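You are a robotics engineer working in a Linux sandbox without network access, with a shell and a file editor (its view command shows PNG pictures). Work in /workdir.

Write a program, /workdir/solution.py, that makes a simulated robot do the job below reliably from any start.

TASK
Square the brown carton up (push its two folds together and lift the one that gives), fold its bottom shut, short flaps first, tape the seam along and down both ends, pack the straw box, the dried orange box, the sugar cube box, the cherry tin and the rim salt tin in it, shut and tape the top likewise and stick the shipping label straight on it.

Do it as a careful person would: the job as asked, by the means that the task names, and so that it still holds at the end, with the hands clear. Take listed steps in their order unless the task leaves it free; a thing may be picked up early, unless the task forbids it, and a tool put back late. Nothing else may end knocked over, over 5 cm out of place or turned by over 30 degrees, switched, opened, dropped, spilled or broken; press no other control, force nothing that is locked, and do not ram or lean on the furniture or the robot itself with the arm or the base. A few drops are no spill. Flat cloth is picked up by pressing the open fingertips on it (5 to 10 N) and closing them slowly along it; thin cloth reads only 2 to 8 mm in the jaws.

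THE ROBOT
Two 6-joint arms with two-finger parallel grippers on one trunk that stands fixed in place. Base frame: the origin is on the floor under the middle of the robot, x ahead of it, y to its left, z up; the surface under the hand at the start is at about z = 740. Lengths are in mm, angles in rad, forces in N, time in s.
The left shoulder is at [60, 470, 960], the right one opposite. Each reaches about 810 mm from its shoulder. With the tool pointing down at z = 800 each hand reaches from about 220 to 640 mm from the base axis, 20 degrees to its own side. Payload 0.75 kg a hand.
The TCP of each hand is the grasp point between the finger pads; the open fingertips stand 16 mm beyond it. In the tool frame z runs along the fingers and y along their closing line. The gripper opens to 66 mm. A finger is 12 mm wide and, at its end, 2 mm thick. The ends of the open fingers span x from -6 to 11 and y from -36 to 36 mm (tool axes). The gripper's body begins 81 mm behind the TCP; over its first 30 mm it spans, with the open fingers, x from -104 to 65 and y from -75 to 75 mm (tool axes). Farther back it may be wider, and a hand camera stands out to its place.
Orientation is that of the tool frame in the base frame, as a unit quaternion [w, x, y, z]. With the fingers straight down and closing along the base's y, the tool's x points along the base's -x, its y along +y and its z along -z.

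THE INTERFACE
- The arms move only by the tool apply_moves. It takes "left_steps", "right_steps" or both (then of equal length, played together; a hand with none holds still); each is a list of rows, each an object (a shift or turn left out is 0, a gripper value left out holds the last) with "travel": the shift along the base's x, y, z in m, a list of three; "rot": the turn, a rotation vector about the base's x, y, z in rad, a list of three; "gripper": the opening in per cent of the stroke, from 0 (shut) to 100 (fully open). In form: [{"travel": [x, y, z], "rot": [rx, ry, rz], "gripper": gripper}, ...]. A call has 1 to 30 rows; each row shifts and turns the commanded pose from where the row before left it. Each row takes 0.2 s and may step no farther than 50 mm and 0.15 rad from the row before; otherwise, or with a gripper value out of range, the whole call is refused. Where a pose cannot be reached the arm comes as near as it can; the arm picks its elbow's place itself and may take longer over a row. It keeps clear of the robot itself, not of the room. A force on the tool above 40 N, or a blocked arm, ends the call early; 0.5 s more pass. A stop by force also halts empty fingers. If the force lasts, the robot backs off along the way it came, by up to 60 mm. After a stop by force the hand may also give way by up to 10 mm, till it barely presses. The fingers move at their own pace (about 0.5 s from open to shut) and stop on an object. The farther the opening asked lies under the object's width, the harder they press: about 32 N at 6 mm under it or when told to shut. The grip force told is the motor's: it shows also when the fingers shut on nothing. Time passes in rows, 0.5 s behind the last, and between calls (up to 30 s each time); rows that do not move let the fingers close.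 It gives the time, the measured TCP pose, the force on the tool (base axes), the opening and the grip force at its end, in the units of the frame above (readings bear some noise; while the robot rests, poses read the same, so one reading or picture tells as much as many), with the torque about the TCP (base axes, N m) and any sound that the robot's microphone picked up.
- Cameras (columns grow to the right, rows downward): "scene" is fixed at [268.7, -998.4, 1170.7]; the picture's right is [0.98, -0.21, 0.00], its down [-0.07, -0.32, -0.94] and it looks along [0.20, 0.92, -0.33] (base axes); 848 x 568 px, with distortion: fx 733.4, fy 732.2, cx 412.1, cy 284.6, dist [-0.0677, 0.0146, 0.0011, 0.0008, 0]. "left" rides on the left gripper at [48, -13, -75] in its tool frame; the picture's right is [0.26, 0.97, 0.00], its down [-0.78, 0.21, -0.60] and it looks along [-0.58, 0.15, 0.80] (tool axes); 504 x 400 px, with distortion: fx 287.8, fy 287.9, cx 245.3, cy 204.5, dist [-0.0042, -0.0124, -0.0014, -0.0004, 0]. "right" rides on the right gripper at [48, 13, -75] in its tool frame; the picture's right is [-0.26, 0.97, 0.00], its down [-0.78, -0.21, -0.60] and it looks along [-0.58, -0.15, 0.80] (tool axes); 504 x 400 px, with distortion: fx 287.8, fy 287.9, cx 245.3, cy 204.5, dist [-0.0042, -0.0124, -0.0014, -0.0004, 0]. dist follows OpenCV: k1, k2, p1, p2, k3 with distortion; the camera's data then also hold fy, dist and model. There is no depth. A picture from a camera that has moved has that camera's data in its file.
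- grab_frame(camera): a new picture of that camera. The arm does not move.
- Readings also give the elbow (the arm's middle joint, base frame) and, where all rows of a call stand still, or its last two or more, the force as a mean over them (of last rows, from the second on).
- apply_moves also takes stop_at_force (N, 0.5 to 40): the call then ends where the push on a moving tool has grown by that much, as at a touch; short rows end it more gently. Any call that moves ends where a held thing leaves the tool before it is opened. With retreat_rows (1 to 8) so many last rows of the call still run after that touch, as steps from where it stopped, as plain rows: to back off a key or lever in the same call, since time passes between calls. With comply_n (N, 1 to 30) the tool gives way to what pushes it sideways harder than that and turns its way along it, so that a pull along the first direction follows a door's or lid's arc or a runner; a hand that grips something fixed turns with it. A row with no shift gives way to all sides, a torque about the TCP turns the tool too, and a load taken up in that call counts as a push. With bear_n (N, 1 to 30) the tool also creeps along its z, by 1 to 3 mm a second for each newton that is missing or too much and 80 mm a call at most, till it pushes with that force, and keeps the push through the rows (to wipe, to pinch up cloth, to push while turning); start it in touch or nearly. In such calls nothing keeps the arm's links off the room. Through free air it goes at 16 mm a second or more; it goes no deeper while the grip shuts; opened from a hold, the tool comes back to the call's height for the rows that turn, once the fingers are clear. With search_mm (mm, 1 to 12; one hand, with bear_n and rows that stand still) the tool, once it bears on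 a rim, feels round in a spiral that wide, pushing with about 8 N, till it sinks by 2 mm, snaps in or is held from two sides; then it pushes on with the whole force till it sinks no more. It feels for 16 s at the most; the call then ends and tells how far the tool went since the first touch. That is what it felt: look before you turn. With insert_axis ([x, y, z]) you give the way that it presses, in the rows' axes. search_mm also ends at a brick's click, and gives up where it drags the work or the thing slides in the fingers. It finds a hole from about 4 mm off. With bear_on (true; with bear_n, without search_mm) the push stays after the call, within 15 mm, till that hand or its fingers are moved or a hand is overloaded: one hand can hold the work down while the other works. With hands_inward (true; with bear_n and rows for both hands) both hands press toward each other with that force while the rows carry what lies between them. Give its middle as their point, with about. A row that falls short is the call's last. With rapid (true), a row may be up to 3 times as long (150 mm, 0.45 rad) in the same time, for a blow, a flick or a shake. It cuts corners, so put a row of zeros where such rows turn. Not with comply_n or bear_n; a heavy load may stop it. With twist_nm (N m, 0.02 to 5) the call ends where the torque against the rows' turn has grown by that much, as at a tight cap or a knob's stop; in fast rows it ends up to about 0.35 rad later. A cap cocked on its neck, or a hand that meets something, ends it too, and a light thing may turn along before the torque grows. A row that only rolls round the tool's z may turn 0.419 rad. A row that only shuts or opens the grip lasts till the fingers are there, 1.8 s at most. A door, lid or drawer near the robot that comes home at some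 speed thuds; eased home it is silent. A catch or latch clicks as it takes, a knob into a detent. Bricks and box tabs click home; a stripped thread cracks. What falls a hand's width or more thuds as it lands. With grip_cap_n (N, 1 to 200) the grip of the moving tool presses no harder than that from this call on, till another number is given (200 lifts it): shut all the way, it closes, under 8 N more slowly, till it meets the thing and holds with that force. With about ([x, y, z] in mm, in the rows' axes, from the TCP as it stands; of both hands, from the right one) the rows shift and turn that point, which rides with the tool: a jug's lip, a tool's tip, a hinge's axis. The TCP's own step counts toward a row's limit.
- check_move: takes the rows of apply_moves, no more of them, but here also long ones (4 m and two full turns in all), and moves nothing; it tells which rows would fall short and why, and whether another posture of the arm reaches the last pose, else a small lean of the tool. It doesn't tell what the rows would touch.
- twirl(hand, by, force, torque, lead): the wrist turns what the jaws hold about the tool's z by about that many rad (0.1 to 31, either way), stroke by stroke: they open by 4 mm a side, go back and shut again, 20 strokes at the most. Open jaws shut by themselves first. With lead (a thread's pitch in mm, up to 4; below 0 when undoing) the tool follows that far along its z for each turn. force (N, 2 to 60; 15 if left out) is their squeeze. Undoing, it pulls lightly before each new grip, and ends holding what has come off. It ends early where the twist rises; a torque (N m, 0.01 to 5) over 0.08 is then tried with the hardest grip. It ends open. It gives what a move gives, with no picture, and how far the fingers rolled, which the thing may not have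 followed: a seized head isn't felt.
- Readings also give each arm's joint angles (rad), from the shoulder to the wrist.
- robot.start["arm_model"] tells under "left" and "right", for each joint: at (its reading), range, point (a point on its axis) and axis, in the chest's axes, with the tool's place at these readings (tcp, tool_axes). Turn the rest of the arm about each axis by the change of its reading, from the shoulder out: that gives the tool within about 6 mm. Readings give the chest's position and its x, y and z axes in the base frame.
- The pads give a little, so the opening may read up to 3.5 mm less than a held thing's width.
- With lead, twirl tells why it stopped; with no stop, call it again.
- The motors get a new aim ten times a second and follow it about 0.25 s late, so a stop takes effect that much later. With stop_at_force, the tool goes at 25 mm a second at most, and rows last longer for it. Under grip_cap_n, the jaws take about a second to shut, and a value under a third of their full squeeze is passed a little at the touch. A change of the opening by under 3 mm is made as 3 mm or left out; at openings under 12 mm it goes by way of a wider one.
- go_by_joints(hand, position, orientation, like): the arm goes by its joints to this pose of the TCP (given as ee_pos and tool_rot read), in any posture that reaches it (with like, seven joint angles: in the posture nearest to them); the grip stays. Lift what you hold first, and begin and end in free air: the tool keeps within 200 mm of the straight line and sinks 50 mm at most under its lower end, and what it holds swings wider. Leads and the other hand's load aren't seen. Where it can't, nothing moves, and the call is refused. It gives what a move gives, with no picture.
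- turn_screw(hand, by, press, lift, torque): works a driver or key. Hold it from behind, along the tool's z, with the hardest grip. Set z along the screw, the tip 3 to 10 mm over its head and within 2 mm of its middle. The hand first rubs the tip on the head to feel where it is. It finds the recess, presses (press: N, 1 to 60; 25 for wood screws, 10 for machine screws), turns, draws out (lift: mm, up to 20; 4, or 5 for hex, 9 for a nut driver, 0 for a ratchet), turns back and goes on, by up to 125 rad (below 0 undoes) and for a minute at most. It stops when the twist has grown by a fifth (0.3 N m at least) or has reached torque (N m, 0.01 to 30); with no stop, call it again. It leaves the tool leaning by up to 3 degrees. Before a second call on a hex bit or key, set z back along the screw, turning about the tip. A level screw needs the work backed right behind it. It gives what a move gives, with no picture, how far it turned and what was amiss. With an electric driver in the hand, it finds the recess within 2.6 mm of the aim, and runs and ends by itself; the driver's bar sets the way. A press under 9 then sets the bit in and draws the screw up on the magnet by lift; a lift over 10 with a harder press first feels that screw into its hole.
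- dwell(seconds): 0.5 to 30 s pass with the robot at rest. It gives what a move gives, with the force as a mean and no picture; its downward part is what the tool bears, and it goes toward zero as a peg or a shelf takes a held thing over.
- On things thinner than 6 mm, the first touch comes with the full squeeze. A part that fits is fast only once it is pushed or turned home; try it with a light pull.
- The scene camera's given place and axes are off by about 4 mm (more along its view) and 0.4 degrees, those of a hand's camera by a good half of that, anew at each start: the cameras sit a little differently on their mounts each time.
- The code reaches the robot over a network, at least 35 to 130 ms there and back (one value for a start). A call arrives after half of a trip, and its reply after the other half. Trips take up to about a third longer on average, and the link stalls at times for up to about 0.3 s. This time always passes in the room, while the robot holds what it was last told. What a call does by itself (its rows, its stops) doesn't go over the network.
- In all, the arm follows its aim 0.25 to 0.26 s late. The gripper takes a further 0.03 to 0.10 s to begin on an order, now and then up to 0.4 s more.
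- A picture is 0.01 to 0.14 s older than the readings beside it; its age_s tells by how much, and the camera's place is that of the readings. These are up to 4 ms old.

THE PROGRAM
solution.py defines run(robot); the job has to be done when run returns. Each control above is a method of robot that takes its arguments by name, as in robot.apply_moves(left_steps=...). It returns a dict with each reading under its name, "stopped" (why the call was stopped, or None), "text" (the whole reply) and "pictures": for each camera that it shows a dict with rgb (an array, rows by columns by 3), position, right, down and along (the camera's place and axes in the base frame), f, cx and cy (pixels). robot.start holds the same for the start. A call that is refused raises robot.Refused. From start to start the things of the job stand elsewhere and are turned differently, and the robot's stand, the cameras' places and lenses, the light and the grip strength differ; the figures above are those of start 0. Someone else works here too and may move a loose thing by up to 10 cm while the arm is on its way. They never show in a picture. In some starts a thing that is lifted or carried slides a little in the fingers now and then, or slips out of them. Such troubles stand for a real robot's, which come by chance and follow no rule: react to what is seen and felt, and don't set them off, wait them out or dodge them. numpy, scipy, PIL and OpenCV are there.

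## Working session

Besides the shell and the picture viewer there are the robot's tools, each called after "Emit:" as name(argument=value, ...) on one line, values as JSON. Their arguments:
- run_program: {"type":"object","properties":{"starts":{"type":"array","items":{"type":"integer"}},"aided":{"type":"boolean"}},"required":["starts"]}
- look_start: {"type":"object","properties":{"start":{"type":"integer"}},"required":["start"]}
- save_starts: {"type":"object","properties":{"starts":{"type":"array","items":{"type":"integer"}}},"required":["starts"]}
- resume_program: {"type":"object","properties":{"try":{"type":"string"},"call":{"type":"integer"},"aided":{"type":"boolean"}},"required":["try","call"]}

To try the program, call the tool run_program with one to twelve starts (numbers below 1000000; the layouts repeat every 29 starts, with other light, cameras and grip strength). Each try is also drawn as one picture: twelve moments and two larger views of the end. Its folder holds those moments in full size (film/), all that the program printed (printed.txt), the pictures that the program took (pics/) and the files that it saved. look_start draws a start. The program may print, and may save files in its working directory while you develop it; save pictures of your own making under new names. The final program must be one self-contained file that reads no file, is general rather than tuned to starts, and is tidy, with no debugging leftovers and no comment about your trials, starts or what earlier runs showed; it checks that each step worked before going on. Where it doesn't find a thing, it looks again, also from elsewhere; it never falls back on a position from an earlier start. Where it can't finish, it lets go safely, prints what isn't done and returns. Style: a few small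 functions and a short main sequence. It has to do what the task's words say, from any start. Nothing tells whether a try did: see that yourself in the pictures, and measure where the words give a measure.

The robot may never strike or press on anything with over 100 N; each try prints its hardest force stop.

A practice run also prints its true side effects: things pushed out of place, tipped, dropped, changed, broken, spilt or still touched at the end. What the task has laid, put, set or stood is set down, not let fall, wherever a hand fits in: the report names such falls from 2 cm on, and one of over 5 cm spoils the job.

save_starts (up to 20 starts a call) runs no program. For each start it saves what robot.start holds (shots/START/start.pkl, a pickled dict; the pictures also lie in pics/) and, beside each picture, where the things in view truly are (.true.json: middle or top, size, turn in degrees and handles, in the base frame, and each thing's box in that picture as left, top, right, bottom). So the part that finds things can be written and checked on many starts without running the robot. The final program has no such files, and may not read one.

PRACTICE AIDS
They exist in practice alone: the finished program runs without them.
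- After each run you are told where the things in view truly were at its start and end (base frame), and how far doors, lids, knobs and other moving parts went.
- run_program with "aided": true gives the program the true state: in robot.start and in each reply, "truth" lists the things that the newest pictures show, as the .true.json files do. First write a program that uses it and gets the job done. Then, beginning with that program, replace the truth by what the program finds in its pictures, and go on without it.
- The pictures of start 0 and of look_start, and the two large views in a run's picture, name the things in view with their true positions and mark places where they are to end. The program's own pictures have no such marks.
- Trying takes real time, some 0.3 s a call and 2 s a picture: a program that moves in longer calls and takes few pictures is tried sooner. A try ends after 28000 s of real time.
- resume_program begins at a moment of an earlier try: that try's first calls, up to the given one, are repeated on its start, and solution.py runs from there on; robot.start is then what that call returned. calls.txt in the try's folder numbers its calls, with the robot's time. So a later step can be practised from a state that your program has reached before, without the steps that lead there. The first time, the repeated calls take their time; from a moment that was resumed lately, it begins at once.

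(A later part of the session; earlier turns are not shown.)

```bash
cd /workdir; sed -n 350,395p core.py; cat see.py
```

```text
        red, green, blue = np.log(smooth).transpose(2, 0, 1)
        self.warm, self.green, self.bright = red - blue, green - (red + blue) / 2, smooth.max(2)

    def place(self):
        """Work out a hand camera's true pose from what is known of its arm's errors."""
        arm = self.arm
        self.mounted = pose(self.on_hand[:3, 3] + arm.mount[:3], rot(arm.mount[3:]) @ self.on_hand[:3, :3])
        self.tool = arm.forward(arm.true_joints(self.read))
        self.pose = self.tool @ self.mounted

    def balance(self, tone=None):
        """Make the colours relative to the table's; without a guess at its tone, find it beside the carton's."""
        grid = np.stack(np.meshgrid(np.arange(280, 660, 5.0), np.arange(-480, 520, 5.0), [TABLE]), -1).reshape(-1, 3)
        warm, green, bright = (self.sample(image, grid) for image in (self.warm, self.green, self.bright))
        lit = (bright > 60) & (np.abs(green) < 0.13)
        if tone is None:
            levels = np.arange(-0.2, 1.0, 0.01)
            table, card = ((np.abs(warm[lit, None] - levels - d) < 0.05).sum(0) for d in (0, CARD_WARMTH))
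            tone = vec(levels[np.argmax(table * (card + 0.1 * lit.sum()))], 0.02)
        table = lit & (np.abs(warm - tone[0]) < 0.09)
        if table.sum() > 150:
            tone = vec(np.median(warm[table]), np.median(green[table]))
        self.warm, self.green = self.warm - tone[0], self.green - tone[1]
        return tone

    def cardboard(self):
        """How much each pixel looks like the carton, and how much like the table."""
        plain = ramp(np.abs(self.green - 0.01), 0.17, 0.1)
        warm = ramp(self.warm, 0.02, CARD_WARMTH - 0.02)
        return (warm * plain * ramp(self.warm, 0.72, 0.58) * ramp(self.bright, 28, 42),
                (1 - warm) * ramp(self.bright, 45, 60))

    def tinted(self, warm, green):
        """How much each pixel has this colour, and how much another one."""
        share = (self.warm * warm + self.green * green) / (warm ** 2 + green ** 2)
        astray = np.abs(self.warm * green - self.green * warm) / (warm ** 2 + green ** 2)
        inside = ramp(share, 0.25, 0.65) * ramp(astray / np.maximum(share, 0.5), 0.5, 0.3) * ramp(self.bright, 18, 30)
        return inside, (1 - inside) * ramp(self.bright, 45, 60)

    def project(self, points, camera=None):
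        camera = self.pose if camera is None else camera
        c = (np.asarray(points, float) - camera[:3, 3]) @ camera[:3, :3]
        depth = np.maximum(c[..., 2], 5)
        x, y = c[..., 0] / depth, c[..., 1] / depth
        k1, k2, p1, p2, k3 = self.dist
        r2 = np.minimum(x * x + y * y, 1.6)
from core import *
from operator import itemgetter, methodcaller


# ---------------------------------------------------------------- the things on the table

class Thing:
    """Something that lies on the table: how it looks, the room that it takes and where it was last seen."""

    def __init__(self, name, parts, colours, headings, span, bulk=None, least=0.3):
        self.name, self.colours, self.span, self.bulk, self.least = name, colours, span, bulk, least
        self.shapes = [(np.array(parts), headings)]
        self.parts, self.headings = self.shapes[0]
        self.pose, self.floor = None, 0

    @property
    def size(self):
        return np.ptp(self.parts, axis=(0, 1))

    def solids(self):
        return [(self.pose @ pose(centre), size) for centre, size in self.bulk or [(Z * self.size[2] / 2, self.size)]]

    @property
    def tumbled(self):
        return self.parts is not self.shapes[0][0]

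    def rim(self, at):
        return apply(at, lattice(self.size * (-0.5, -0.5, 0.3), self.size * (0.5, 0.5, 0.3), 15))

    def allowed(self, grid):
        """Where it may be: near its last place, or else within its span of y and short of the leaflet."""
        if self.pose is not None:
            return np.linalg.norm(grid - self.pose[:2, 3], axis=-1) < 140
        return (self.span[0] < grid[..., 1]) & (grid[..., 1] < self.span[1]) & (grid[..., 0] < self.span[2])

    def find(self, views, tumbled=False):
        """True if the pictures show it. Glare may hide its colour but for its edges, so its last place is tried too."""
        last = vec(0, 0, 0) if self.pose is None else vec(*self.pose[:2, 3], bearing(self.pose[:3, 0]))
        best = self.least, None, None
        self.dbg = 0, last, 0
        for i, (parts, headings) in enumerate(self.shapes if tumbled else self.shapes[:1]):
            score, guess = search(views, parts, self.colours, headings, self.allowed)
            for start in [guess] * int(score > self.least - 0.05) + [last] * (self.pose is not None):
                place, matched = fit(layers(views, self.colours), lambda x: apply(on_table(*x, self.floor), parts),
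                                     start, vec(30, 30, 30), (12, 6, 3, 3), 4)
                if matched - 0.2 * (i > 0) > best[0]:
                    best = matched - 0.2 * (i > 0), place, (parts, headings); self.dbg = score, place, matched
        _, place, shape = best
        if shape:
            self.parts, self.headings = shape
            self.pose = on_table(*place[:2], last[2] + (place[2] - last[2] + 90) % 180 - 90, self.floor)
        return shape is not None


class Item(Thing):
    """A box or a tin. Its slot tells where it goes, along and across the carton, and how the hand has to lean there."""

    def __init__(self, name, size, tint, slot):
        (length, width, height), headings = size, range(-90, 90, 10)
        if length == width:
            shapes = [(drum(0 * Z, width, height), [0]), (drum(0 * Z, width, height)[:, [0, 2, 1]], headings)]
        else:
            shapes = [(block(0 * Z, sides), headings) for sides in (size, (length, height, width), (width, height, length))]
        super().__init__(name, [], methodcaller("tinted", *tint), None, (-160, 720, 800))
        self.shapes = [(np.array([corners + Z * corners[:, 2].max()]), headings) for corners, headings in shapes]
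        (self.parts, self.headings), self.tint, self.slot = self.shapes[0], np.array(tint), slot

    @property
    def round(self):
        return len(self.headings) == 1


def all_items():
    return [Item("straw box", (140, 36, 26), (-0.62, 0.2), (-40, -40, 15)),
            Item("dried orange box", (85, 52, 34), (1.14, 0.03), (-68, 40, 28)),
            Item("sugar cube box", (70, 46, 30), (-0.36, -0.4), (18, 40, 0)),
            Item("cherry tin", (52, 52, 40), (0.91, -0.54), (87, 48, -26)),
            Item("rim salt tin", (54, 54, 28), (0, 0.46), (66, -42, -14))]


def red(view):
    inside = ramp(-view.green, 0.08, 0.22) * ramp(view.bright, 22, 35)
    return inside, (1 - inside) * ramp(view.bright, 45, 60)


GUN_PARTS = np.array([np.tile(block((-88, -17, 0), (129, 19.5, 35.5)), (8, 1)), drum(vec(36.5, 9.5, 0), 108, 48)])


def tape_gun():
    bulk = [((-88, -17, 24), (130, 20, 48)), ((36, 9, 29), (100, 100, 58)), ((115, -35, 29), (80, 56, 58))]
    handle, hub = GUN_PARTS[0] + Z * 29, drum(vec(36.5, 9.5, 55), 74, 3)
    return Thing("tape gun", [handle, hub], red, range(-50, 51, 5), (-560, -150, 700), bulk, 0.55)


def paper(view):
    white = ramp(view.warm, 0.0, -0.1) * ramp(np.abs(view.green), 0.2, 0.1) * ramp(view.bright, 70, 110)
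    return white, 1 - white


LABEL = vec(114, 76, 0.2)


def shipping_label():
    return Thing("shipping label", [block(Z * 75, LABEL)], paper, range(-60, 61, 5), (-700, -250, 670), [((12, 0, 38), (138, 100, 76))])


def aim_camera(arm, target, offsets):
    """Joint angles that show the target from the first of these offsets that the arm reaches."""
    for offset in offsets:
        for down in (X, turn(Z, -45 * arm.side) @ X, turn(Z, 45 * arm.side) @ X):
            tool = viewpoint(arm, target + offset, target, down)
            if ease(arm, [tool]) > 0.15:
                return arm.solve(tool)
    raise Failed(f"the {arm.name} camera cannot be aimed at {np.round(target)}")


def look_at(rig, arm, x, y):
    """A picture of this place on the table, from over the carton's height."""
    target = vec(x, y, TABLE)
    back = (arm.shoulder + X * 150 - target) * (1, 1, 0)
    rig.swing({arm: aim_camera(arm, target, [back * share + Z * 380 for share in np.arange(0.1, 1, 0.1)])}, {arm: STROKE})
    return rig.look(arm)


def seek(rig, thing, tumbled=False):
    """Look straight at the thing, from where it was last seen or else from where it shows on its side of the table."""
    arm, last = rig.left if thing.span[1] > 0 else rig.right, thing.pose
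    for spot in None, (450, 330), (580, 150), (600, 450), (350, 520), (330, 200), (560, -50), (350, -50):
        if spot:
            thing.pose, thing.floor, tumbled = None, 0, True
            thing.find([look_at(rig, arm, spot[0], spot[1] * arm.side)], True)
        views = []
        for by in [] if thing.pose is None else [(0, 0), (-45, 30), (-45, -30)]:
            views.append(look_at(rig, arm, *thing.pose[:2, 3] + by))
            expected = thing.pose
            if thing.find(views[-2:], tumbled) and gap(expected, thing.pose)[0] < 40:
                return
    thing.pose = last
    raise Failed(f"the {thing.name} was not found")


def gun_in_hand(rig):
    """The pose of the hand on the gun, from the red handle and the amber roll as its camera sees them."""
    view = rig.look(rig.right)
    red, amber = ramp(-view.green, 0.12, 0.3), ramp(view.warm + view.green, 0.55, 0.9)

    def grip(x):
        return pose(x[:3], turn(Z, x[3]) @ turn(Y, -x[4]) @ turn(X, 180))

    x, matched = fit([(view, (red, 1 - red), slice(1)), (view, (amber, 1 - amber), slice(1, 2))],
                     lambda x: apply(view.tool @ inverse(grip(x)), GUN_PARTS),
                     vec(-51, -17, -3, 0, 46), vec(8, 1, 4, 1, 10), (30, 15, 8, 4, 4))
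    rig.dbg = x, matched
    if matched < 0.2 or not 25 < x[4] < 62:
        raise Failed("the tape gun does not sit well in the hand")
    return grip(x)


def label_at(rig, expected, pivot, droop):
    """The label's pose, from the left camera, if it were not bent down at the pivot by about this angle."""
    def placed(x):
        return expected @ pose(pivot + (*x[:2], 0), turn(Z, x[2]))

    for offset in (-130, 110, 230), (-60, 190, 220):
        rig.swing({rig.left: aim_camera(rig.left, expected[:3, 3], [offset + vec(-0.6, 1, 0) * more for more in (0, 40, 80)])},
                  {rig.left: STROKE})
        x, matched = fit(layers([rig.look(rig.left)], paper),
                         lambda x: apply(placed(x) @ pose(axes=turn(Y, x[3])), [block(-pivot, LABEL)]),
                         vec(0, 0, 0, droop), vec(5, 5, 6, 1 + droop / 6), (30, 15, 7, 3, 3), 4)
        rig.dbg = x, matched; print('label', x, matched)
        if matched > 0.35:
            return placed(x) @ pose(-pivot)
    raise Failed("the shipping label is not where it should be")


OPEN, SHORT_SHUT, SHUT = (0, 0, 0, 0), (0, 78, 0, 78), (90, 90, 90, 90)
FLAP_STATES = [OPEN, (0, 0, 0, 78), (0, 78, 0, 0), SHORT_SHUT, (0, 80, 50, 80), (50, 80, 0, 80), (50, 80, 50, 80), SHUT]


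def locate(rig, guess, upper=OPEN, arms=None, squares=(90,)):
    """Look at the carton. Returns its pose, the angle at its folds and the state of the flaps at its z end."""
    lying, arms, views = guess[2, 1] > 0.5, arms or rig.arms, []
    lower = [90 * (guess[2, 3] < TABLE + 70 and not lying)] * 4

    def placed(x):
        height = TABLE + BOARD + WIDTH / 2 * sin(x[3]) if lying else guess[2, 3]
        return pose((*guess[:2, 3] + x[:2], height), turn(Z, x[2]) @ guess[:3, :3])

    def shape(x):
        return apply(placed(x), carton_parts(x[3], lower, x[4:]))

    def fitted(*start):
        return fit(layers(views, View.cardboard), shape, vec(*start), vec(30, 30, 10, 10, 4, 4, 4, 4), (30, 15, 7, 3, 3), 9)

    for back, aside, lookers in (60, 230, arms), (130, 120, arms[-1:]), (-20, 290, arms):
        offsets = [vec(-back - more, aside + more, 330) for more in (0, 50, 100)]
        rig.swing({arm: aim_camera(arm, guess[:3, 3], offsets * vec(1, arm.side, 1)) for arm in lookers},
                  {arm: STROKE for arm in lookers})
        views += [rig.look(arm) for arm in lookers]
        if len(views) > 1:
            x, matched = fitted(0, 0, 0, squares[0], *upper)
            if matched < 0.62:
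                x, matched = max((fitted(dx, dy, 0, square, *upper) for square in squares
                                  for dx in (-60, 0, 60) for dy in (-60, 0, 60)), key=itemgetter(1))
            flaps = max(FLAP_STATES, key=lambda state: overlap(views, View.cardboard, shape(np.r_[x[:4], state])))
            if flaps != upper and not lying:
                x, matched = fitted(*x[:4], *flaps)
            rig.dbg = x, matched
            if matched > 0.5:
                return placed(x), x[3], flaps
    raise Failed("the carton was not found where it should be")


def shows_inside(rig, carton, item):
    """True if the item's colour shows in the open carton. Paled by glare it counts too, unless it then looks like cardboard."""
    tints = [1.15 * item.tint] + [0.4 * item.tint - (0.12, 0)] * int(abs(item.tint[1]) > 0.1)
    floor = apply(carton, lattice((-115, -80, -20), (115, 80, -20), 3))
    for along in item.slot[0], -60, 60:
        target = apply(carton, (along, 0, 0))
        back = unit((rig.left.shoulder - target) * (1, 1, 0))
        rig.swing({rig.left: aim_camera(rig.left, target, [back * by + Z * 330 for by in range(40, 200, 30)])}, {rig.left: STROKE})
        view = rig.look(rig.left)
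        share = max((view.sample(view.tinted(*tint)[0], floor) > 0.9).mean() for tint in tints)
        print('  inside', item.name, round(share, 3))
        if share > 0.01:
            return True
    return False


# ---------------------------------------------------------------- reach and room

def stretch(arm, tool):
    return np.linalg.norm(apply(tool, -Z * HAND) - arm.shoulder)


def ease(arm, poses):
    """How far (rad, or dm of reach) the arm stays from its limits on the way through these poses."""
    margin, last = 1, None
    for tool in poses:
        found = [q for q in arm.solutions(tool, 0) if q[4] > 0]
        if not found or last is not None and np.abs(found[0] - last).max() > 2:
            return -1
        last = found[0]
        margin = min(margin, (605 - stretch(arm, tool)) / 100, last[4] - 0.1,
                     *(last - arm.offset - LOW), *(HIGH - last + arm.offset))
    return margin


def easiest(arm, ways, enough=0.3):
    """The first of these lists of poses that the arm follows with ease, or else the easiest."""
    return max(ways, key=lambda poses: min(enough, ease(arm, poses)))


def higher(arm, tool, height):
    """So much higher, and nearer to the shoulder where the arm would not reach."""
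    out = apply(tool, -Z * HAND) + Z * height - arm.shoulder
    excess = np.linalg.norm(out[:2]) - np.sqrt(max(592 ** 2 - out[2] ** 2, 0))
    return shifted(tool, Z * height - unit(out * (1, 1, 0)) * max(excess, 0))


def lattice(low, high, spacing=25):
    axes = [np.linspace(a, b, int(np.ceil((b - a) / spacing)) + 1) for a, b in zip(low, high)]
    return np.stack(np.meshgrid(*axes), -1).reshape(-1, 3)


PLATFORM = pose((32, 0, 683)), (300, 1600, 300)      # that the arms stand on
HAND_BODY = np.vstack([lattice((-22, -75, -105), (22, 75, -78), 30), lattice((45, -30, -97), (65, 30, -75), 30),
                       lattice((-104, -22, -135), (-60, 22, -97), 44), lattice((-30, -30, -225), (30, 30, -105), 60)])
FINGER = np.array([(x, y, z) for z, xs, thick in ((16, (-1.2, 8.6), 2), (5, (-4, 11), 7), (-6, (-7, 13), 12),
                                                  (-28, (-17, 20), 17), (-50, (-27, 27), 20)) for x in xs for y in (0, thick)])


def hand_at(tool, opening):
    finger = FINGER + Y * opening / 2
    return apply(tool, np.vstack([HAND_BODY, finger, finger * (1, -1, 1)]))


def clearance(points, solids):
    """The least distance from the points to the boxes, each a pose and a size; below 0 inside one."""
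    least = 1000
    for centre, size in solids:
        beyond = np.abs(apply(inverse(centre), points)) - np.divide(size, 2)
        least = min(least, (np.linalg.norm(np.maximum(beyond, 0), axis=-1) + np.minimum(beyond.max(-1), 0)).min())
    return least
```

```bash
cd /workdir; sed -n 1,330p steps.py
```

```text
from see import *


# ---------------------------------------------------------------- squaring the carton and standing it up

def pusher(contact, push, lean, up=Z):
    """The fingers side by side, their tips at contact, leaning from -up towards push."""
    axes = axes_from(push * sin(lean) - up * cos(lean), x=push * cos(lean) + up * sin(lean))
    return pose(contact, axes) @ pose((-np.interp(lean, (80, 100), (8.6, -1.2)), 0, -16))


def at_left_fold(arm, fold, square, press, lift=0, lean=24):
    """The shut fingers against the left fold, or so much higher on the wall."""
    contact = apply(fold, (0, -press, lift + np.interp(square, (10, 25, 45), (4, 6, 9))))
    push = min(bearing(-fold[:3, 1]), bearing(contact - arm.shoulder) - 30)
    return pusher(contact, level(push), lean + np.interp(square, (60, 85), (0, 5)))


def at_right_fold(fold, square, press, hover=10, deepest=40):
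    """One fingertip behind the right fold, the other finger over the carton."""
    tilt = np.interp(square, (15, 45, 85, 120), (20, 30, 30, 22))
    below = min(STROKE * sin(tilt) - BOARD - hover, np.interp(square, (6, 60), (2.5, 40)), deepest)
    corner = vec(0, -LENGTH - WIDTH * cos(square) - BOARD * sin(square), BOARD + WIDTH * sin(square))
    tip = corner + vec(0, press + below * min(cos(square) / sin(square), 0.25), -below)
    swivel, pitch = np.interp(square, (45, 85), (-45, -35)), np.interp(square, (45, 85, 120), (10, 5, -20))
    axes = turn(Z, swivel) @ turn(X, tilt) @ turn(Y, pitch) @ turn(X, 180)
    return fold @ pose(tip, axes) @ pose((1.2, -STROKE / 2, -16))


def both(rig, pairs, **options):
    return rig.move(dict(zip(rig.arms, zip(*pairs))), **options)


def lying(square):
    """The carton's middle, from its left fold on the table."""
    return pose((0, -LENGTH / 2 - WIDTH / 2 * cos(square), BOARD + WIDTH / 2 * sin(square)), LYING)


def fold_way(rig, fold, first):
    """Where the left fold is to be at each angle: it slides just so far that both hands reach."""
    def slid(square, by):
        return fold @ pose(-Y * by * np.interp(cos(square), (cos(85), cos(np.clip(first, 35, 80))), (1, 0)))

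    slide = min(range(0, 171, 10), key=lambda by: max(stretch(rig.left, at_left_fold(rig.left, slid(85, by), 85, 0)),
                                                      stretch(rig.right, at_right_fold(slid(85, by), 135, 0)), 572))
    return lambda square: slid(square, slide)


def feel_down(rig, arm, tool, force=7):
    """Come down in small steps till the tool presses on something. Returns how far above the given pose its goal then is."""
    rig.go(arm, shifted(tool, Z * 6), speed=30)
    free = rig.force(arm)[2]
    for height in np.arange(4, -12, -1.7):
        rig.go(arm, shifted(tool, Z * height))
        if rig.force(arm)[2] > free + force:
            break
    return height


def reach_folds(rig, fold, first, room):
    """Bring the hands beside the folds. The right one comes from over the carton, and edges the gun aside if it lacks room."""
    left, right = rig.arms
    way = [(at_left_fold(left, fold, first, -gap, lift), shifted(at_right_fold(fold, first, press if first < 20 else -12), Z * up))
           for gap, lift, press, up in ((10, 26, 20, 18), (4, 16, min(room, 6) - 22, 12), (0, 12, -12, 2))]
    above(rig, dict(zip(rig.arms, way[0])), 120, {left: 0, right: STROKE})
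    both(rig, way[:1])
    both(rig, way[1:], speed=40)
    rig.settle(left, right, within=1.5)


def break_open(rig, fold, force):
    """Push the flat carton's folds together, lift the right one till the creases have given, and let it sink back.

    It gives only to a push in line with its creases, so the left fingertips stand on the table.
    The right fingertip lodges in the fold's notch, and comes free only when the carton rests."""
    left, right = rig.arms
    across = fold(0)[:3, 1]

    def hands(square, press=0):
        return (at_left_fold(left, fold(square), square, press, table + np.interp(square, (10, 25), (0, 3))),
                at_right_fold(fold(square), square, press, deepest=12))

    def squeeze(force):
        return {left: -across * 0.9 * force, right: across * force}

    table = feel_down(rig, left, at_left_fold(left, fold(0), 2, 0))
    both(rig, [hands(2)], speed=40); rig.angles(f'down {table}')
    rig.bear(squeeze(force), 5)
    both(rig, map(hands, (6, 10)), speed=25)
    both(rig, map(hands, (15, 20, 25)), speed=50, loads=squeeze(0.7 * force)); rig.angles('25')
    both(rig, map(hands, (30, 35)), speed=70, loads=squeeze(10)); rig.angles('35'); rig.show(); print('apart', across @ (left.tool - left.goal - right.tool + right.goal)[:3, 3])
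    if abs(across @ (left.tool - left.goal - right.tool + right.goal)[:3, 3]) > 15:
        both(rig, map(hands, (25, 10, 4)), speed=70, loads=squeeze(0))
        raise Failed("the carton's folds did not give")
    both(rig, [hands(40, 2), hands(45, 3)], speed=70, loads=squeeze(0))
    both(rig, [hands(square, 3) for square in range(50, 86, 5)], speed=70); rig.angles('85'); rig.show('', right)
    rig.call("dwell", seconds=2)
    rig.go(right, *(at_right_fold(fold(85), square, -2, deepest=9) for square in range(80, 39, -5)), speed=70); rig.angles('back')
    both(rig, [(at_left_fold(left, fold(85), 45, -8, 6), at_right_fold(fold(85), 42, -12, 40))], speed=50)


def overbend(rig, fold, first):
    """Push the half open carton so far past square that it springs back to it."""
    left, right = rig.arms
    end = fold(85)
    both(rig, [(at_left_fold(left, fold(a), a, 3 * (a > first)), at_right_fold(fold(a), a, 3 * (a > first)))
               for a in np.linspace(first, 85, 9)], speed=70); rig.angles('85'); rig.show('', right)
    rig.go(right, at_right_fold(end, 85, 2, -7), speed=40)
    rig.go(left, at_left_fold(left, end, 85, -7, 4), at_left_fold(left, end, 85, 0, 45, 44), speed=60)
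    both(rig, [(at_left_fold(left, end, a, 50 * cos(a) - 2, 45, 44), at_right_fold(end, a, 3, -7))
               for a in range(90, 106, 5)], speed=50); rig.angles('105')
    rig.go(left, shifted(left.goal, end[:3, 1] * 130 + Z * 100))
    rig.go(right, *(at_right_fold(end, a, 0, -7) for a in range(110, 136, 5)), speed=70); rig.angles('135'); rig.show('', right)
    rig.call("dwell", seconds=11)
    rig.go(right, *(at_right_fold(end, a, -2, -3) for a in range(130, 89, -5)), speed=70)
    rig.go(right, at_right_fold(end, 90, -10, 60), speed=40)


def open_further(rig, carton, first, force, gun):
    """Take the carton from flat to half open, or from there to square. Returns where it should then be."""
    left, right = rig.arms

    def room(fold):
        return clearance(hand_at(at_right_fold(fold(0), first, -12), STROKE), gun.solids())

    def merit(fold):
        return min(0.2, (room(fold) + 5) / 75, ease(right, [at_right_fold(fold(a), a, 0) for a in (first, 45, 85, 135)]),
                   ease(left, [at_left_fold(left, fold(a), a, 0) for a in (first, 45, 85)]))

    fold = carton @ inverse(lying(first))
    ways = {along: fold_way(rig, fold @ pose((along, 5, TABLE - fold[2, 3])), first) for along in (0, -15, 15, -30)}
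    along, fold = max(ways.items(), key=lambda way: merit(way[1]))
    reach_folds(rig, fold(0), first, room(fold))
    if first < 20:
        break_open(rig, fold, force)
    else:
        overbend(rig, fold, first)
    above(rig, {arm: arm.goal for arm in rig.arms}, 60)
    return fold(85) @ pose(-X * along) @ lying(42 if first < 20 else 90)


def on_wall(carton, normal, up, lean, gap=0, at=(0, 0, 0)):
    """The open fingertips on the wall with this outward normal, the hand leaning towards up (carton's axes)."""
    reach = abs(normal @ vec(LENGTH, WIDTH, 0)) / 2 + BOARD + gap
    return carton @ pusher(normal * reach + at, -normal, lean, up)


def roll_over(rig, hands, path, inward):
    """Press the carton between both hands, which hold only when nearly level, and take it through the air along the path.

    The right hand's open fingertips roll it, and the left one's shut tips are the pivot."""
    start, end, raised = path[0], path[-1], [shifted(at, Z * (TABLE + 180 - at[2, 3])) for at in path]

    def squeeze(at, force):
        return {arm: at[:3, :3] @ inward * arm.side * force for arm in rig.arms}

    above(rig, dict(zip(rig.arms, hands(start, 22))), 150, {rig.left: 0, rig.right: STROKE}); rig.angles('above')
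    both(rig, [hands(start, 22), hands(start, 10)])
    rig.settle(*rig.arms); rig.angles('near')
    both(rig, [hands(start)], speed=30)
    rig.bear(squeeze(start, 13)); rig.angles('grip')
    both(rig, [hands(raised[0])], speed=80); rig.angles('lifted'); rig.show()
    for half in np.array_split(raised[1:], 2):
        both(rig, map(hands, half), loads=squeeze(half[-1], 13)); rig.angles('turned')
    both(rig, [hands(shifted(end, -Z * 2))], speed=50); rig.angles('down'); rig.show()
    rig.bear(squeeze(end, 0))
    both(rig, [hands(end, 25), hands(shifted(end, Z * 170), 40)]); rig.angles('free')


def pivot(point):
    return pusher(point, level(-90), 105, -Z)


def nudge(rig, carton, by):
    """Push the lying carton so far to the left."""
    start, end = (on_wall(carton, -X, Y, 45, gap) for gap in (20, -by))
    above(rig, {rig.right: start}, 150, {rig.right: STROKE})
    rig.go(rig.right, start)
    rig.go(rig.right, end, shifted(end, carton[:3, 0] * -20), speed=50)
    lift(rig, rig.right, 150)


def at_ends(carton, gap=0):
    """Both hands high up on the lying carton's short walls."""
    at = vec(0, 51, -10)
    return pivot(apply(carton, at + X * (LENGTH / 2 + BOARD + gap))), on_wall(carton, -X, unit(Y - Z), 77, gap, at)


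def stand_up(rig, start, end):
    """Stand the lying carton on its top flaps."""
    end = end @ pose(axes=turn(Z, -90) @ turn(Y, 90) @ LYING)
    roll_over(rig, at_ends, [between(start, end, share) for share in np.linspace(0, 1, 11)], -X)


def flip(rig, start, end):
    """Take the taped carton by its long walls, and turn it end over end."""
    first, last, up = start @ pose(-Z * 26), end @ pose(Z * 26), turn(Y, -30) @ Z

    def hands(grip, gap=0):
        return (pivot(apply(grip, -Y * (WIDTH / 2 + BOARD + gap) - turn(Y, -30) @ X * 20)),
                on_wall(grip, Y, up, 90 - 13 * grip[2, :3] @ up, gap))

    roll_over(rig, hands, [between(first, last, share) @ pose(axes=turn(Y, 180 * share)) for share in np.linspace(0, 1, 13)], Y)


def standing(x, y, heading, height):
    """The carton's middle, x towards its left end and z up."""
    return on_table(x, y, heading + 90, height)


ON_FLAPS, ON_BOTTOM = HINGE_HEIGHTS[0] + FLAP, HINGE_HEIGHTS[0] + BOARD / 2


def above(rig, tools, height=120, grips=None):
    rig.swing({arm: arm.solve(higher(arm, tool, height)) for arm, tool in tools.items()}, grips)


def hinge_of(carton, normal):
    """The middle of the upper hinge of the wall with this outward normal (carton's axes)."""
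    return apply(carton, normal * (abs(normal @ vec(LENGTH, WIDTH, 0)) + BOARD) / 2 + Z * HINGE_HEIGHTS[int(abs(normal[0]))])


def on_flap(carton, normal, angle, axes, gap=0):
    """The shut fingertips on the outer face of a short flap that is folded in by this angle."""
    outward = carton[:3, :3] @ normal
    face = outward * cos(angle) + Z * sin(angle)
    contact = hinge_of(carton, normal) + (Z * cos(angle) - outward * sin(angle)) * 62 + face * (BOARD / 2 + gap)
    return pose(contact, axes) @ pose((-3.7 + 4.9 * np.clip(4 * face @ axes[:, 0], -1, 1), 0, -16))


def folding(arm, carton):
    """The poses by which a hand folds in its short flap."""
    normal = X * arm.side
    inward = carton[:3, :3] @ -normal

    def way(lean, roll):
        axes = axes_from(inward * sin(lean) - Z * cos(lean), x=inward * roll)
        start = on_flap(carton, normal, 0, axes, 22)
        return [shifted(start, Z * 50), start] + [on_flap(carton, normal, a, axes) for a in np.linspace(0, 130, 15)]

    return easiest(arm, [way(lean, roll) for lean in (20, 10) for roll in (1, -1)], 0.2)


def fold_short_flaps(rig, carton):
    """Both at once, so that the carton doesn't slide, and so far in that they stay nearly shut."""
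    ways = {arm: folding(arm, carton) for arm in rig.arms}
    above(rig, {arm: way[0] for arm, way in ways.items()}, 0, {arm: 0 for arm in rig.arms}); rig.angles('above')
    rig.move({arm: way[1:2] for arm, way in ways.items()})
    rig.settle(*rig.arms); rig.angles('near')
    rig.move({arm: way[2:] for arm, way in ways.items()}, speed=70); rig.angles('fold')
    rig.call("dwell", seconds=8)
    rig.move({arm: [way[-4], way[-6], higher(arm, way[-6], 130)] for arm, way in ways.items()}); rig.angles('off')


def wedge(arm, carton):
    """The poses by which the open fingers go between the short flaps, and so hold both down."""
    along, across = carton[:3, 0], carton[:3, 1]

    def way(lean):
        axes = axes_from(-across * sin(20) - along * sin(lean) - Z * cos(20) * cos(lean), x=across)
        tips = carton[:3, 3] - across * 17 - along * 0.6 * lean + Z * (HINGE_HEIGHTS[1] - 19 - 0.2 * lean)
        tool = pose(tips, axes) @ pose((-3.7, 0, -16))
        return [shifted(tool, Z * 60) @ pose(-Z * 60), shifted(tool, Z * 50), tool]

    return easiest(arm, [way(lean) for lean in (0, 15, 28)])


def dragging(arm, carton, along):
    """The poses by which level fingers, lying on a long flap's edge, draw it shut in steps of 5 degrees."""
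    inward = carton[:3, 1] * arm.side

    def way(askew):
        def on_edge(angle):
            edge = hinge_of(carton, Y * -arm.side) + carton[:3, 0] * along + (Z * cos(angle) + inward * sin(angle)) * FLAP
            axes = pusher(edge, turn(Z, askew) @ inward, np.interp(angle, (10, 45, 90), (82, 73, 63)))[:3, :3]
            return pose(edge + Z * BOARD / 2 * sin(angle), axes) @ pose((8, 0, 8))

        shutting = [on_edge(angle) for angle in range(0, 91, 5)]
        return [shifted(shutting[0], Z * 50), shifted(shutting[0], Z * 12), *shutting]

    return easiest(arm, [way(askew) for askew in (20, 35, 50)])


def fold_long_flaps(rig, carton, flaps):
    """Shut one over the short flaps, then the other. The left hand stays on the seam."""
    left, right = rig.arms
    hold, first, second = wedge(right, carton), dragging(left, carton, 90), dragging(right, carton, -40)
    if any(flaps[::2]):
        hold = [hold[0], *[shifted(hold[1], Z * 70)] * 2]
    above(rig, {right: hold[0], left: first[0]}, 0, {right: STROKE, left: 0}); rig.angles('above')
    rig.move({right: hold[1:2], left: first[1:2]})
    rig.settle(left, right)
    rig.go(right, hold[2], speed=60); rig.angles('wedged')
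    press(rig, left, first[2], 9)
    rig.go(left, *first[3:10], speed=50); rig.angles('drag')
    rig.go(right, hold[1], hold[0])
    rig.go(left, *first[10:], speed=50); rig.angles('first shut')
    helping = pose(apply(carton, (-30, -18, ON_BOTTOM)), hold[2][:3, :3]) @ pose((-8.6, 0, -16))
    rig.go(right, shifted(helping, Z * 12), grip=20)
    press(rig, right, helping, 7); rig.angles('helping')
    aside = shifted(first[-1], carton[:3, 1] * -42)
    lift(rig, left)
    rig.go(left, shifted(aside, Z * 14))
    press(rig, left, aside, 7); rig.angles('aside')
    lift(rig, right, 130)
    above(rig, {right: second[0]}, 0, {right: 0})
    rig.go(right, second[1])
    press(rig, right, second[2], 9)
    rig.go(right, *second[3:10], speed=50); rig.angles('drag')
    rig.go(right, *second[10:], speed=50); rig.angles('second shut')
    lift(rig, left); rig.angles('left off')
    rig.go(left, shifted(holding_seam(carton, 50), Z * 14))
    press(rig, left, holding_seam(carton, 50), 12); rig.angles('clamped'); rig.show('',left)
    lift(rig, right, 120)
    rig.angles('off')


def holding_seam(carton, along):
    """The left hand lying low, its fingertips over the seam."""
    return pusher(apply(carton, (along, 10, ON_BOTTOM + 4)), turn(Z, 30) @ carton[:3, 1], 66)


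def press(rig, arm, tool, force):
    """From just above, come down on something and push on it."""
    rig.settle(arm, within=2)
    rig.go(arm, tool, speed=25)
    rig.bear({arm: -Z * force}, 3)


def lift(rig, arm, height=14):
```

```bash
cd /workdir; sed -n 330,600p steps.py
```

```text
def lift(rig, arm, height=14):
    rig.bear({arm: 0 * Z}, 2)
    rig.go(arm, higher(arm, arm.goal, min(height, 40)), higher(arm, arm.goal, height))


def swivel(rig, start, end):
    """Pinch a standing flap and slide the carton round by it."""
    def way(arm, along, lean, roll):
        axes = turn(Y, lean) @ turn(Z, roll) @ DOWN
        grip = inverse(start) @ pose(hinge_of(start, Y * -arm.side), start[:3, :3]) @ pose((along, 0, FLAP - 35), axes)
        held = [between(start, end, t) @ grip for t in np.linspace(0, 1, 7)]
        return [shifted(held[0], Z * 70), *held, shifted(held[-1], Z * 70)]

    options = [(arm, easiest(arm, [way(arm, along, lean, roll) for lean in (0, 20, -20, 35, -35)
                                   for along in (0, 45, -45, 90, -90) for roll in (0, 180)])) for arm in rig.arms]
    arm, poses = max(options, key=lambda option: ease(*option))
    above(rig, {arm: poses[0]}, 0, {arm: 40})
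    rig.go(arm, poses[1])
    rig.settle(arm)
    rig.grip(arm, 0); rig.angles(f'pinched {rig.width(arm)}')
    rig.go(arm, *poses[2:-1], speed=90)
    rig.settle(arm); rig.angles('swivelled')
    rig.grip(arm, 40)
    rig.go(arm, poses[-1]); rig.angles('let go')


# ---------------------------------------------------------------- the tape gun

ROLLER, NOSE, HANDLE = vec(142, -50, 0), vec(153, -50, -27), vec(-44, -17, -12)      # x to its nose, z up as it lies
HANG, GUN_WEIGHT = 40, 4


def gun_grip(pitch):
    """The hand on the gun's handle, leaning towards the handle's end."""
    return pose(HANDLE, turn(Y, -pitch) @ turn(X, 180)) @ pose(-Z * 10)


def tipping(arm, gun):
    """The gun is too heavy to be held level. So the hand lets it swivel on its nose, then draws it back and steeper."""
    def way(askew, draw):
        lying = gun @ pose(HANDLE + Z * 29, turn(Z, askew)) @ pose(-HANDLE)
        swivelling = [lying @ pose(NOSE, turn(Y, a)) @ pose(-NOSE) @ gun_grip(12 + a) for a in np.linspace(0, HANG - 12, 5)]
        steeper = [lying @ pose(NOSE - X * draw * a, turn(Y, HANG - 12 + a)) @ pose(-NOSE) @ gun_grip(HANG) for a in (9, 18, 26)]
        return [shifted(swivelling[0], Z * 45), *swivelling, *steeper, higher(arm, steeper[-1], 60)]

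    return easiest(arm, [way(askew, draw) for draw in (2.5, 4, 5.5) for askew in (0, 4, -4, 8, -8, 12, -12, 15, -15)], 0.12)


def turning_round(arm, tool):
    """The poses that take the gun, as it was picked up, high over the table and round until it hangs."""
    spin = np.sign(arm.solve(tool)[5])
    start = bearing(tool[:3, 1]) + 90
    return [higher(arm, tool, 45)] + [
        pose((400, -420, 1080), turn(Z, start + (57 + 180 * spin - start) * t) @ turn(Y, 52 + 38 * t) @ gun_grip(HANG)[:3, :3])
        for t in np.linspace(0.2, 1, 9)]


def take_gun(rig, gun):
    """Lift the gun off the table. Returns the pose in which the hand then has it."""
    arm = rig.right
    seek(rig, gun); rig.item(gun, 'seen')
    way = tipping(arm, gun.pose)
    above(rig, {arm: way[0]}, 100, {arm: 46})
    rig.go(arm, way[0])
    rig.settle(arm)
    rig.go(arm, way[1], speed=50)
    rig.settle(arm)
    rig.grip(arm, 0, grip_cap_n=13); rig.gun('gripped')
    if not has_gun(rig):
        raise Failed("the fingers missed the tape gun's handle")
    rig.go(arm, *way[2:6], speed=60, loads={arm: Z * GUN_WEIGHT / 2})
    rig.grip(arm, 0, grip_cap_n=200); rig.gun('tight')
    rig.go(arm, *way[6:], speed=80, loads={arm: Z * GUN_WEIGHT}); rig.gun('lifted')
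    return way[-1]


def has_gun(rig):
    return 15 < rig.width(rig.right) < 32


def put_gun_back(rig, place):
    """Take the gun high up from wherever the hand has it, and lay it down there."""
    arm = rig.right
    way = tipping(arm, place)
    high = turning_round(arm, way[-1])
    rig.go(arm, shifted(arm.goal, Z * max(0, high[-1][2, 3] - arm.goal[2, 3])), loads={arm: Z * GUN_WEIGHT})
    rig.swing({arm: arm.solve(high[-1], arm.q)}, speed=120)
    rig.go(arm, *high[::-1], way[-1]); rig.gun('back')
    rig.go(arm, *(shifted(tool, Z * 18) for tool in way[8:5:-1]), way[5], speed=80); rig.gun('nose down')
    rig.grip(arm, 0, grip_cap_n=13)
    rig.go(arm, *way[4:1:-1], shifted(way[1], Z * 2), speed=50, loads={arm: 0 * Z}); rig.gun('lying')
    rig.grip(arm, 46, grip_cap_n=200)
    rig.go(arm, way[0], higher(arm, way[0], 100)); rig.gun('let go')


END = LENGTH / 2 + BOARD + 12      # the roller's middle when it is on an end wall


def taping(carton, grip, along, down, lean):
    """The hand that has the roller so far along the seam and down from the top, and the handle leaning ahead."""
    axes = turn(Y, lean) @ np.column_stack([-Z, -X, Y])
    return carton @ pose((along, 0, ON_BOTTOM - down), axes) @ pose(-ROLLER) @ grip


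def tape_seam(rig, carton, grip):
    """Up the right end, along the seam and down the left end, where the blade cuts the tape."""
    left, right = rig.arms
    ahead = carton[:3, 0]

    def roll(stages, push=0 * Z, speed=50):
        rig.go(right, *(taping(carton, grip, *stage) for stage in stages), speed=speed, loads={right: push + Z * GUN_WEIGHT})
        rig.tp(carton, stages[-1])

    hanging, clear = right.goal, min(55, carton[2, 3] + ON_BOTTOM - TABLE - 135)
    rig.go(right, shifted(taping(carton, grip, -END - 25, clear, 14), carton[:3, 1] * 140))
    roll([(-END - 22, clear, 14), (-END - 16, 55, 10)], speed=120)
    for force in 11, 15, 19:
        rig.settle(right)
        rig.heard = ""
        roll([(-END, 55, 10)], speed=30)
        roll([(-END, 55, 10)] * 4, ahead * force)
        roll([(-END, 8, 12)], ahead * force)
        if "rip" in rig.heard:
            break
        roll([(-END - 16, 8, 12), (-END - 16, 55, 10)])
    else:
        raise Failed("the tape did not catch")
    roll([(-END, -12, 14), (-END + 12, -18, 15), (-108, -15, 16)])
    roll([(-108, -12, 16)] * 3, -Z * 8)
    roll([(-60, -12, 20)], -Z * 8)
    lift(rig, left)
    aside = shifted(holding_seam(carton, 20), carton[:3, 1] * -65)
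    rig.go(left, shifted(aside, Z * 14))
    press(rig, left, aside, 12)
    roll([(0, -12, 28), (110, -12, 52)], -Z * 8, 60)
    roll([(END - 8, -15, 54), (END + 2, -6, 55), (END + 1, 16, 55)])
    roll([(END, 16, 55)] * 4, -ahead * 11)
    roll([(END, 68, 55)], -ahead * 11)
    roll([(END + 10, 66, 46), (END + 22, 58, 40), (END + 20, -35, 38)], speed=100)
    rig.go(right, shifted(hanging, Z * (right.goal[2, 3] + 45 - hanging[2, 3])))
    print('rips', rig.heard.count('rip'), 'snap' in rig.heard)
    if rig.heard.count("rip") < 6:
        raise Failed("too little tape ran off the roll")


# ---------------------------------------------------------------- packing

FLOOR = -HINGE_HEIGHTS[1] + BOARD / 2


def item_grip(item, pitch, tilt=0):
    """The pads on the item's sides, the hand leaning towards its camera by pitch and sideways by tilt."""
    return pose(Z * (item.size[2] - 10), turn(X, tilt) @ turn(Y, pitch) @ turn(X, 180)) @ pose((-3.5, 0, -8))


def opening(item):
    return min(STROKE, item.size[1] + 20)


def lifting(arm, tool):
    """The poses by which the hand comes to a grasp, and lifts what it took higher than the carton."""
    return [tool @ pose(-Z * 130), tool @ pose(-Z * 35), tool, *(higher(arm, tool, height) for height in (50, 130, 225))]


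def yaws(item):
    return range(0, 360, 20) if item.round else (0, 180)


def swept(arm, item, way):
    """Points of the hand along its way, and of the forearm at the grasp."""
    wrist = apply(way[2], -Z * HAND)
    forearm = wrist - Z * 25 + np.outer((50, 100, 150), unit(arm.shoulder + Z * 100 - wrist))
    return np.vstack([hand_at(tool, opening(item)) for tool in way[:5]] + [forearm])


def stowing(arm, carton, item):
    """The poses that lower an item to its slot. The hand only just fits between the long flaps, so it tilts to a lane."""
    along, across, pitch = item.slot
    half, side = item.size[1] / 2, np.sign(across)
    tilt = np.degrees(np.arcsin(across / (item.size[2] - 5 + 100 * cos(pitch))))
    tool = carton @ pose((along, across - side * half, FLOOR + 2), turn(X, tilt)) @ pose(Y * side * half) @ item_grip(item, pitch)
    rail = tool @ pose(-Z * 92)
    entry = pose(rail[:3, 3] - carton[:3, 0] * 0.25 * along, carton[:3, :3] @ item_grip(item, max(pitch, 0))[:3, :3])
    inside = [shifted(between(entry, rail, share) @ pose(Z * 92), Z * height) for share, height in ((0, 105), (1, 40), (1, 0))]
    return [higher(arm, inside[0], 120), higher(arm, inside[0], 50), *inside]


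def upright_solid(carton):
    return pose((*carton[:2, 3], TABLE + 95), carton[:3, :3]), (LENGTH + 12, WIDTH + 12, 190)


# ---------------------------------------------------------------- the label

PINCH = vec(15 - LABEL[0] / 2, 0, 0)      # where the fingertips hold the label, from its middle
STIFF, LOOSE = 23, 76      # beyond them, so much of it stays straight and so much hangs
STEEP, DROOP = 52, 58      # the hand's pitch when it lays the label, and the label's


def label_grip(askew, pitch):
    """One finger under the label's edge and one over it, pointing along it and down."""
    return pose(PINCH, turn(Y, pitch) @ turn(Z, askew) @ np.column_stack([Y, Z, X])) @ pose((-3.7, 0, -16))


def label_spot(carton, along):
    """Where the label belongs: on one flap, along the seam."""
    return carton @ pose((along, 42, ON_BOTTOM))


def peeling(arm, label, askew, pitch):
    """The poses by which the hand comes to the label's free edge, and lifts it off the feeder."""
    tool = label @ pose(Z * 75) @ label_grip(askew, pitch)
    return [higher(arm, tool @ pose(-Z * 36), 130), tool @ pose(-Z * 36), tool, shifted(tool, Z * 80), higher(arm, tool, 170)]


def laying(arm, spot, grip):
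    """The poses that swing the hanging label down about its far edge, and draw the hand away."""
    arc = [spot @ pose((STIFF * (1 - cos(STEEP)) + LOOSE * (1 - cos(a)), 0, STIFF * sin(STEEP) + LOOSE * sin(a) + a / 12)) @ grip
           for a in np.linspace(DROOP + 4, 0, 8)]
    clear = shifted(arc[-1], -spot[:3, 0] * 30 + Z * 4)
    return [higher(arm, arc[0], 25), *arc, clear, higher(arm, clear, 40), higher(arm, clear, 130)]


def dabbing(spot, along, height=0):
    """The left fingertips side by side on the label."""
    push = turn(Z, -20) @ -spot[:3, 0]
    return pose(apply(spot, (along, 0, height)), axes_from(push * sin(42) - Z * cos(42), x=-push)) @ pose((-8.6, 0, -16))


def peel_label(rig, way):
    arm = rig.right
    above(rig, {arm: way[0]}, 0, {arm: 28})
    rig.go(arm, way[1])
    rig.settle(arm)
    rig.go(arm, way[2], speed=40)
    rig.settle(arm)
    rig.grip(arm, 0); rig.lab('pinched')
    rig.go(arm, *way[3:], speed=60); rig.lab('peeled')


def lay_label(rig, spot, grip):
    """Lay the label down, hold it with the left hand while the right one comes free, and press it on all along."""
    left, right = rig.arms
    way = laying(right, spot, grip)

    def dab(opening, *alongs):
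        for along in alongs:
            lift(rig, left)
            rig.go(left, dabbing(spot, along, 14), grip=opening)
            press(rig, left, dabbing(spot, along), 8); rig.lab('dabbed')

    above(rig, {left: dabbing(spot, 42)}, 130, {left: 44})
    rig.go(right, way[1])
    rig.settle(right)
    rig.go(right, *way[2:-3], speed=40); rig.lab('laid'); rig.show('', left)
    dab(44, 42, 20, 0)
    rig.go(right, right.goal @ pose(Y * 5), grip=13); rig.lab('opened')
    rig.go(right, *way[-3:-1], speed=30); rig.lab('drawn'); rig.show('', left)
    rig.go(right, way[-1])
    park(rig, right)
    dab(44, -24, -44)
    dab(6, -44, -15, 15, 44)
    lift(rig, left, 120)
```

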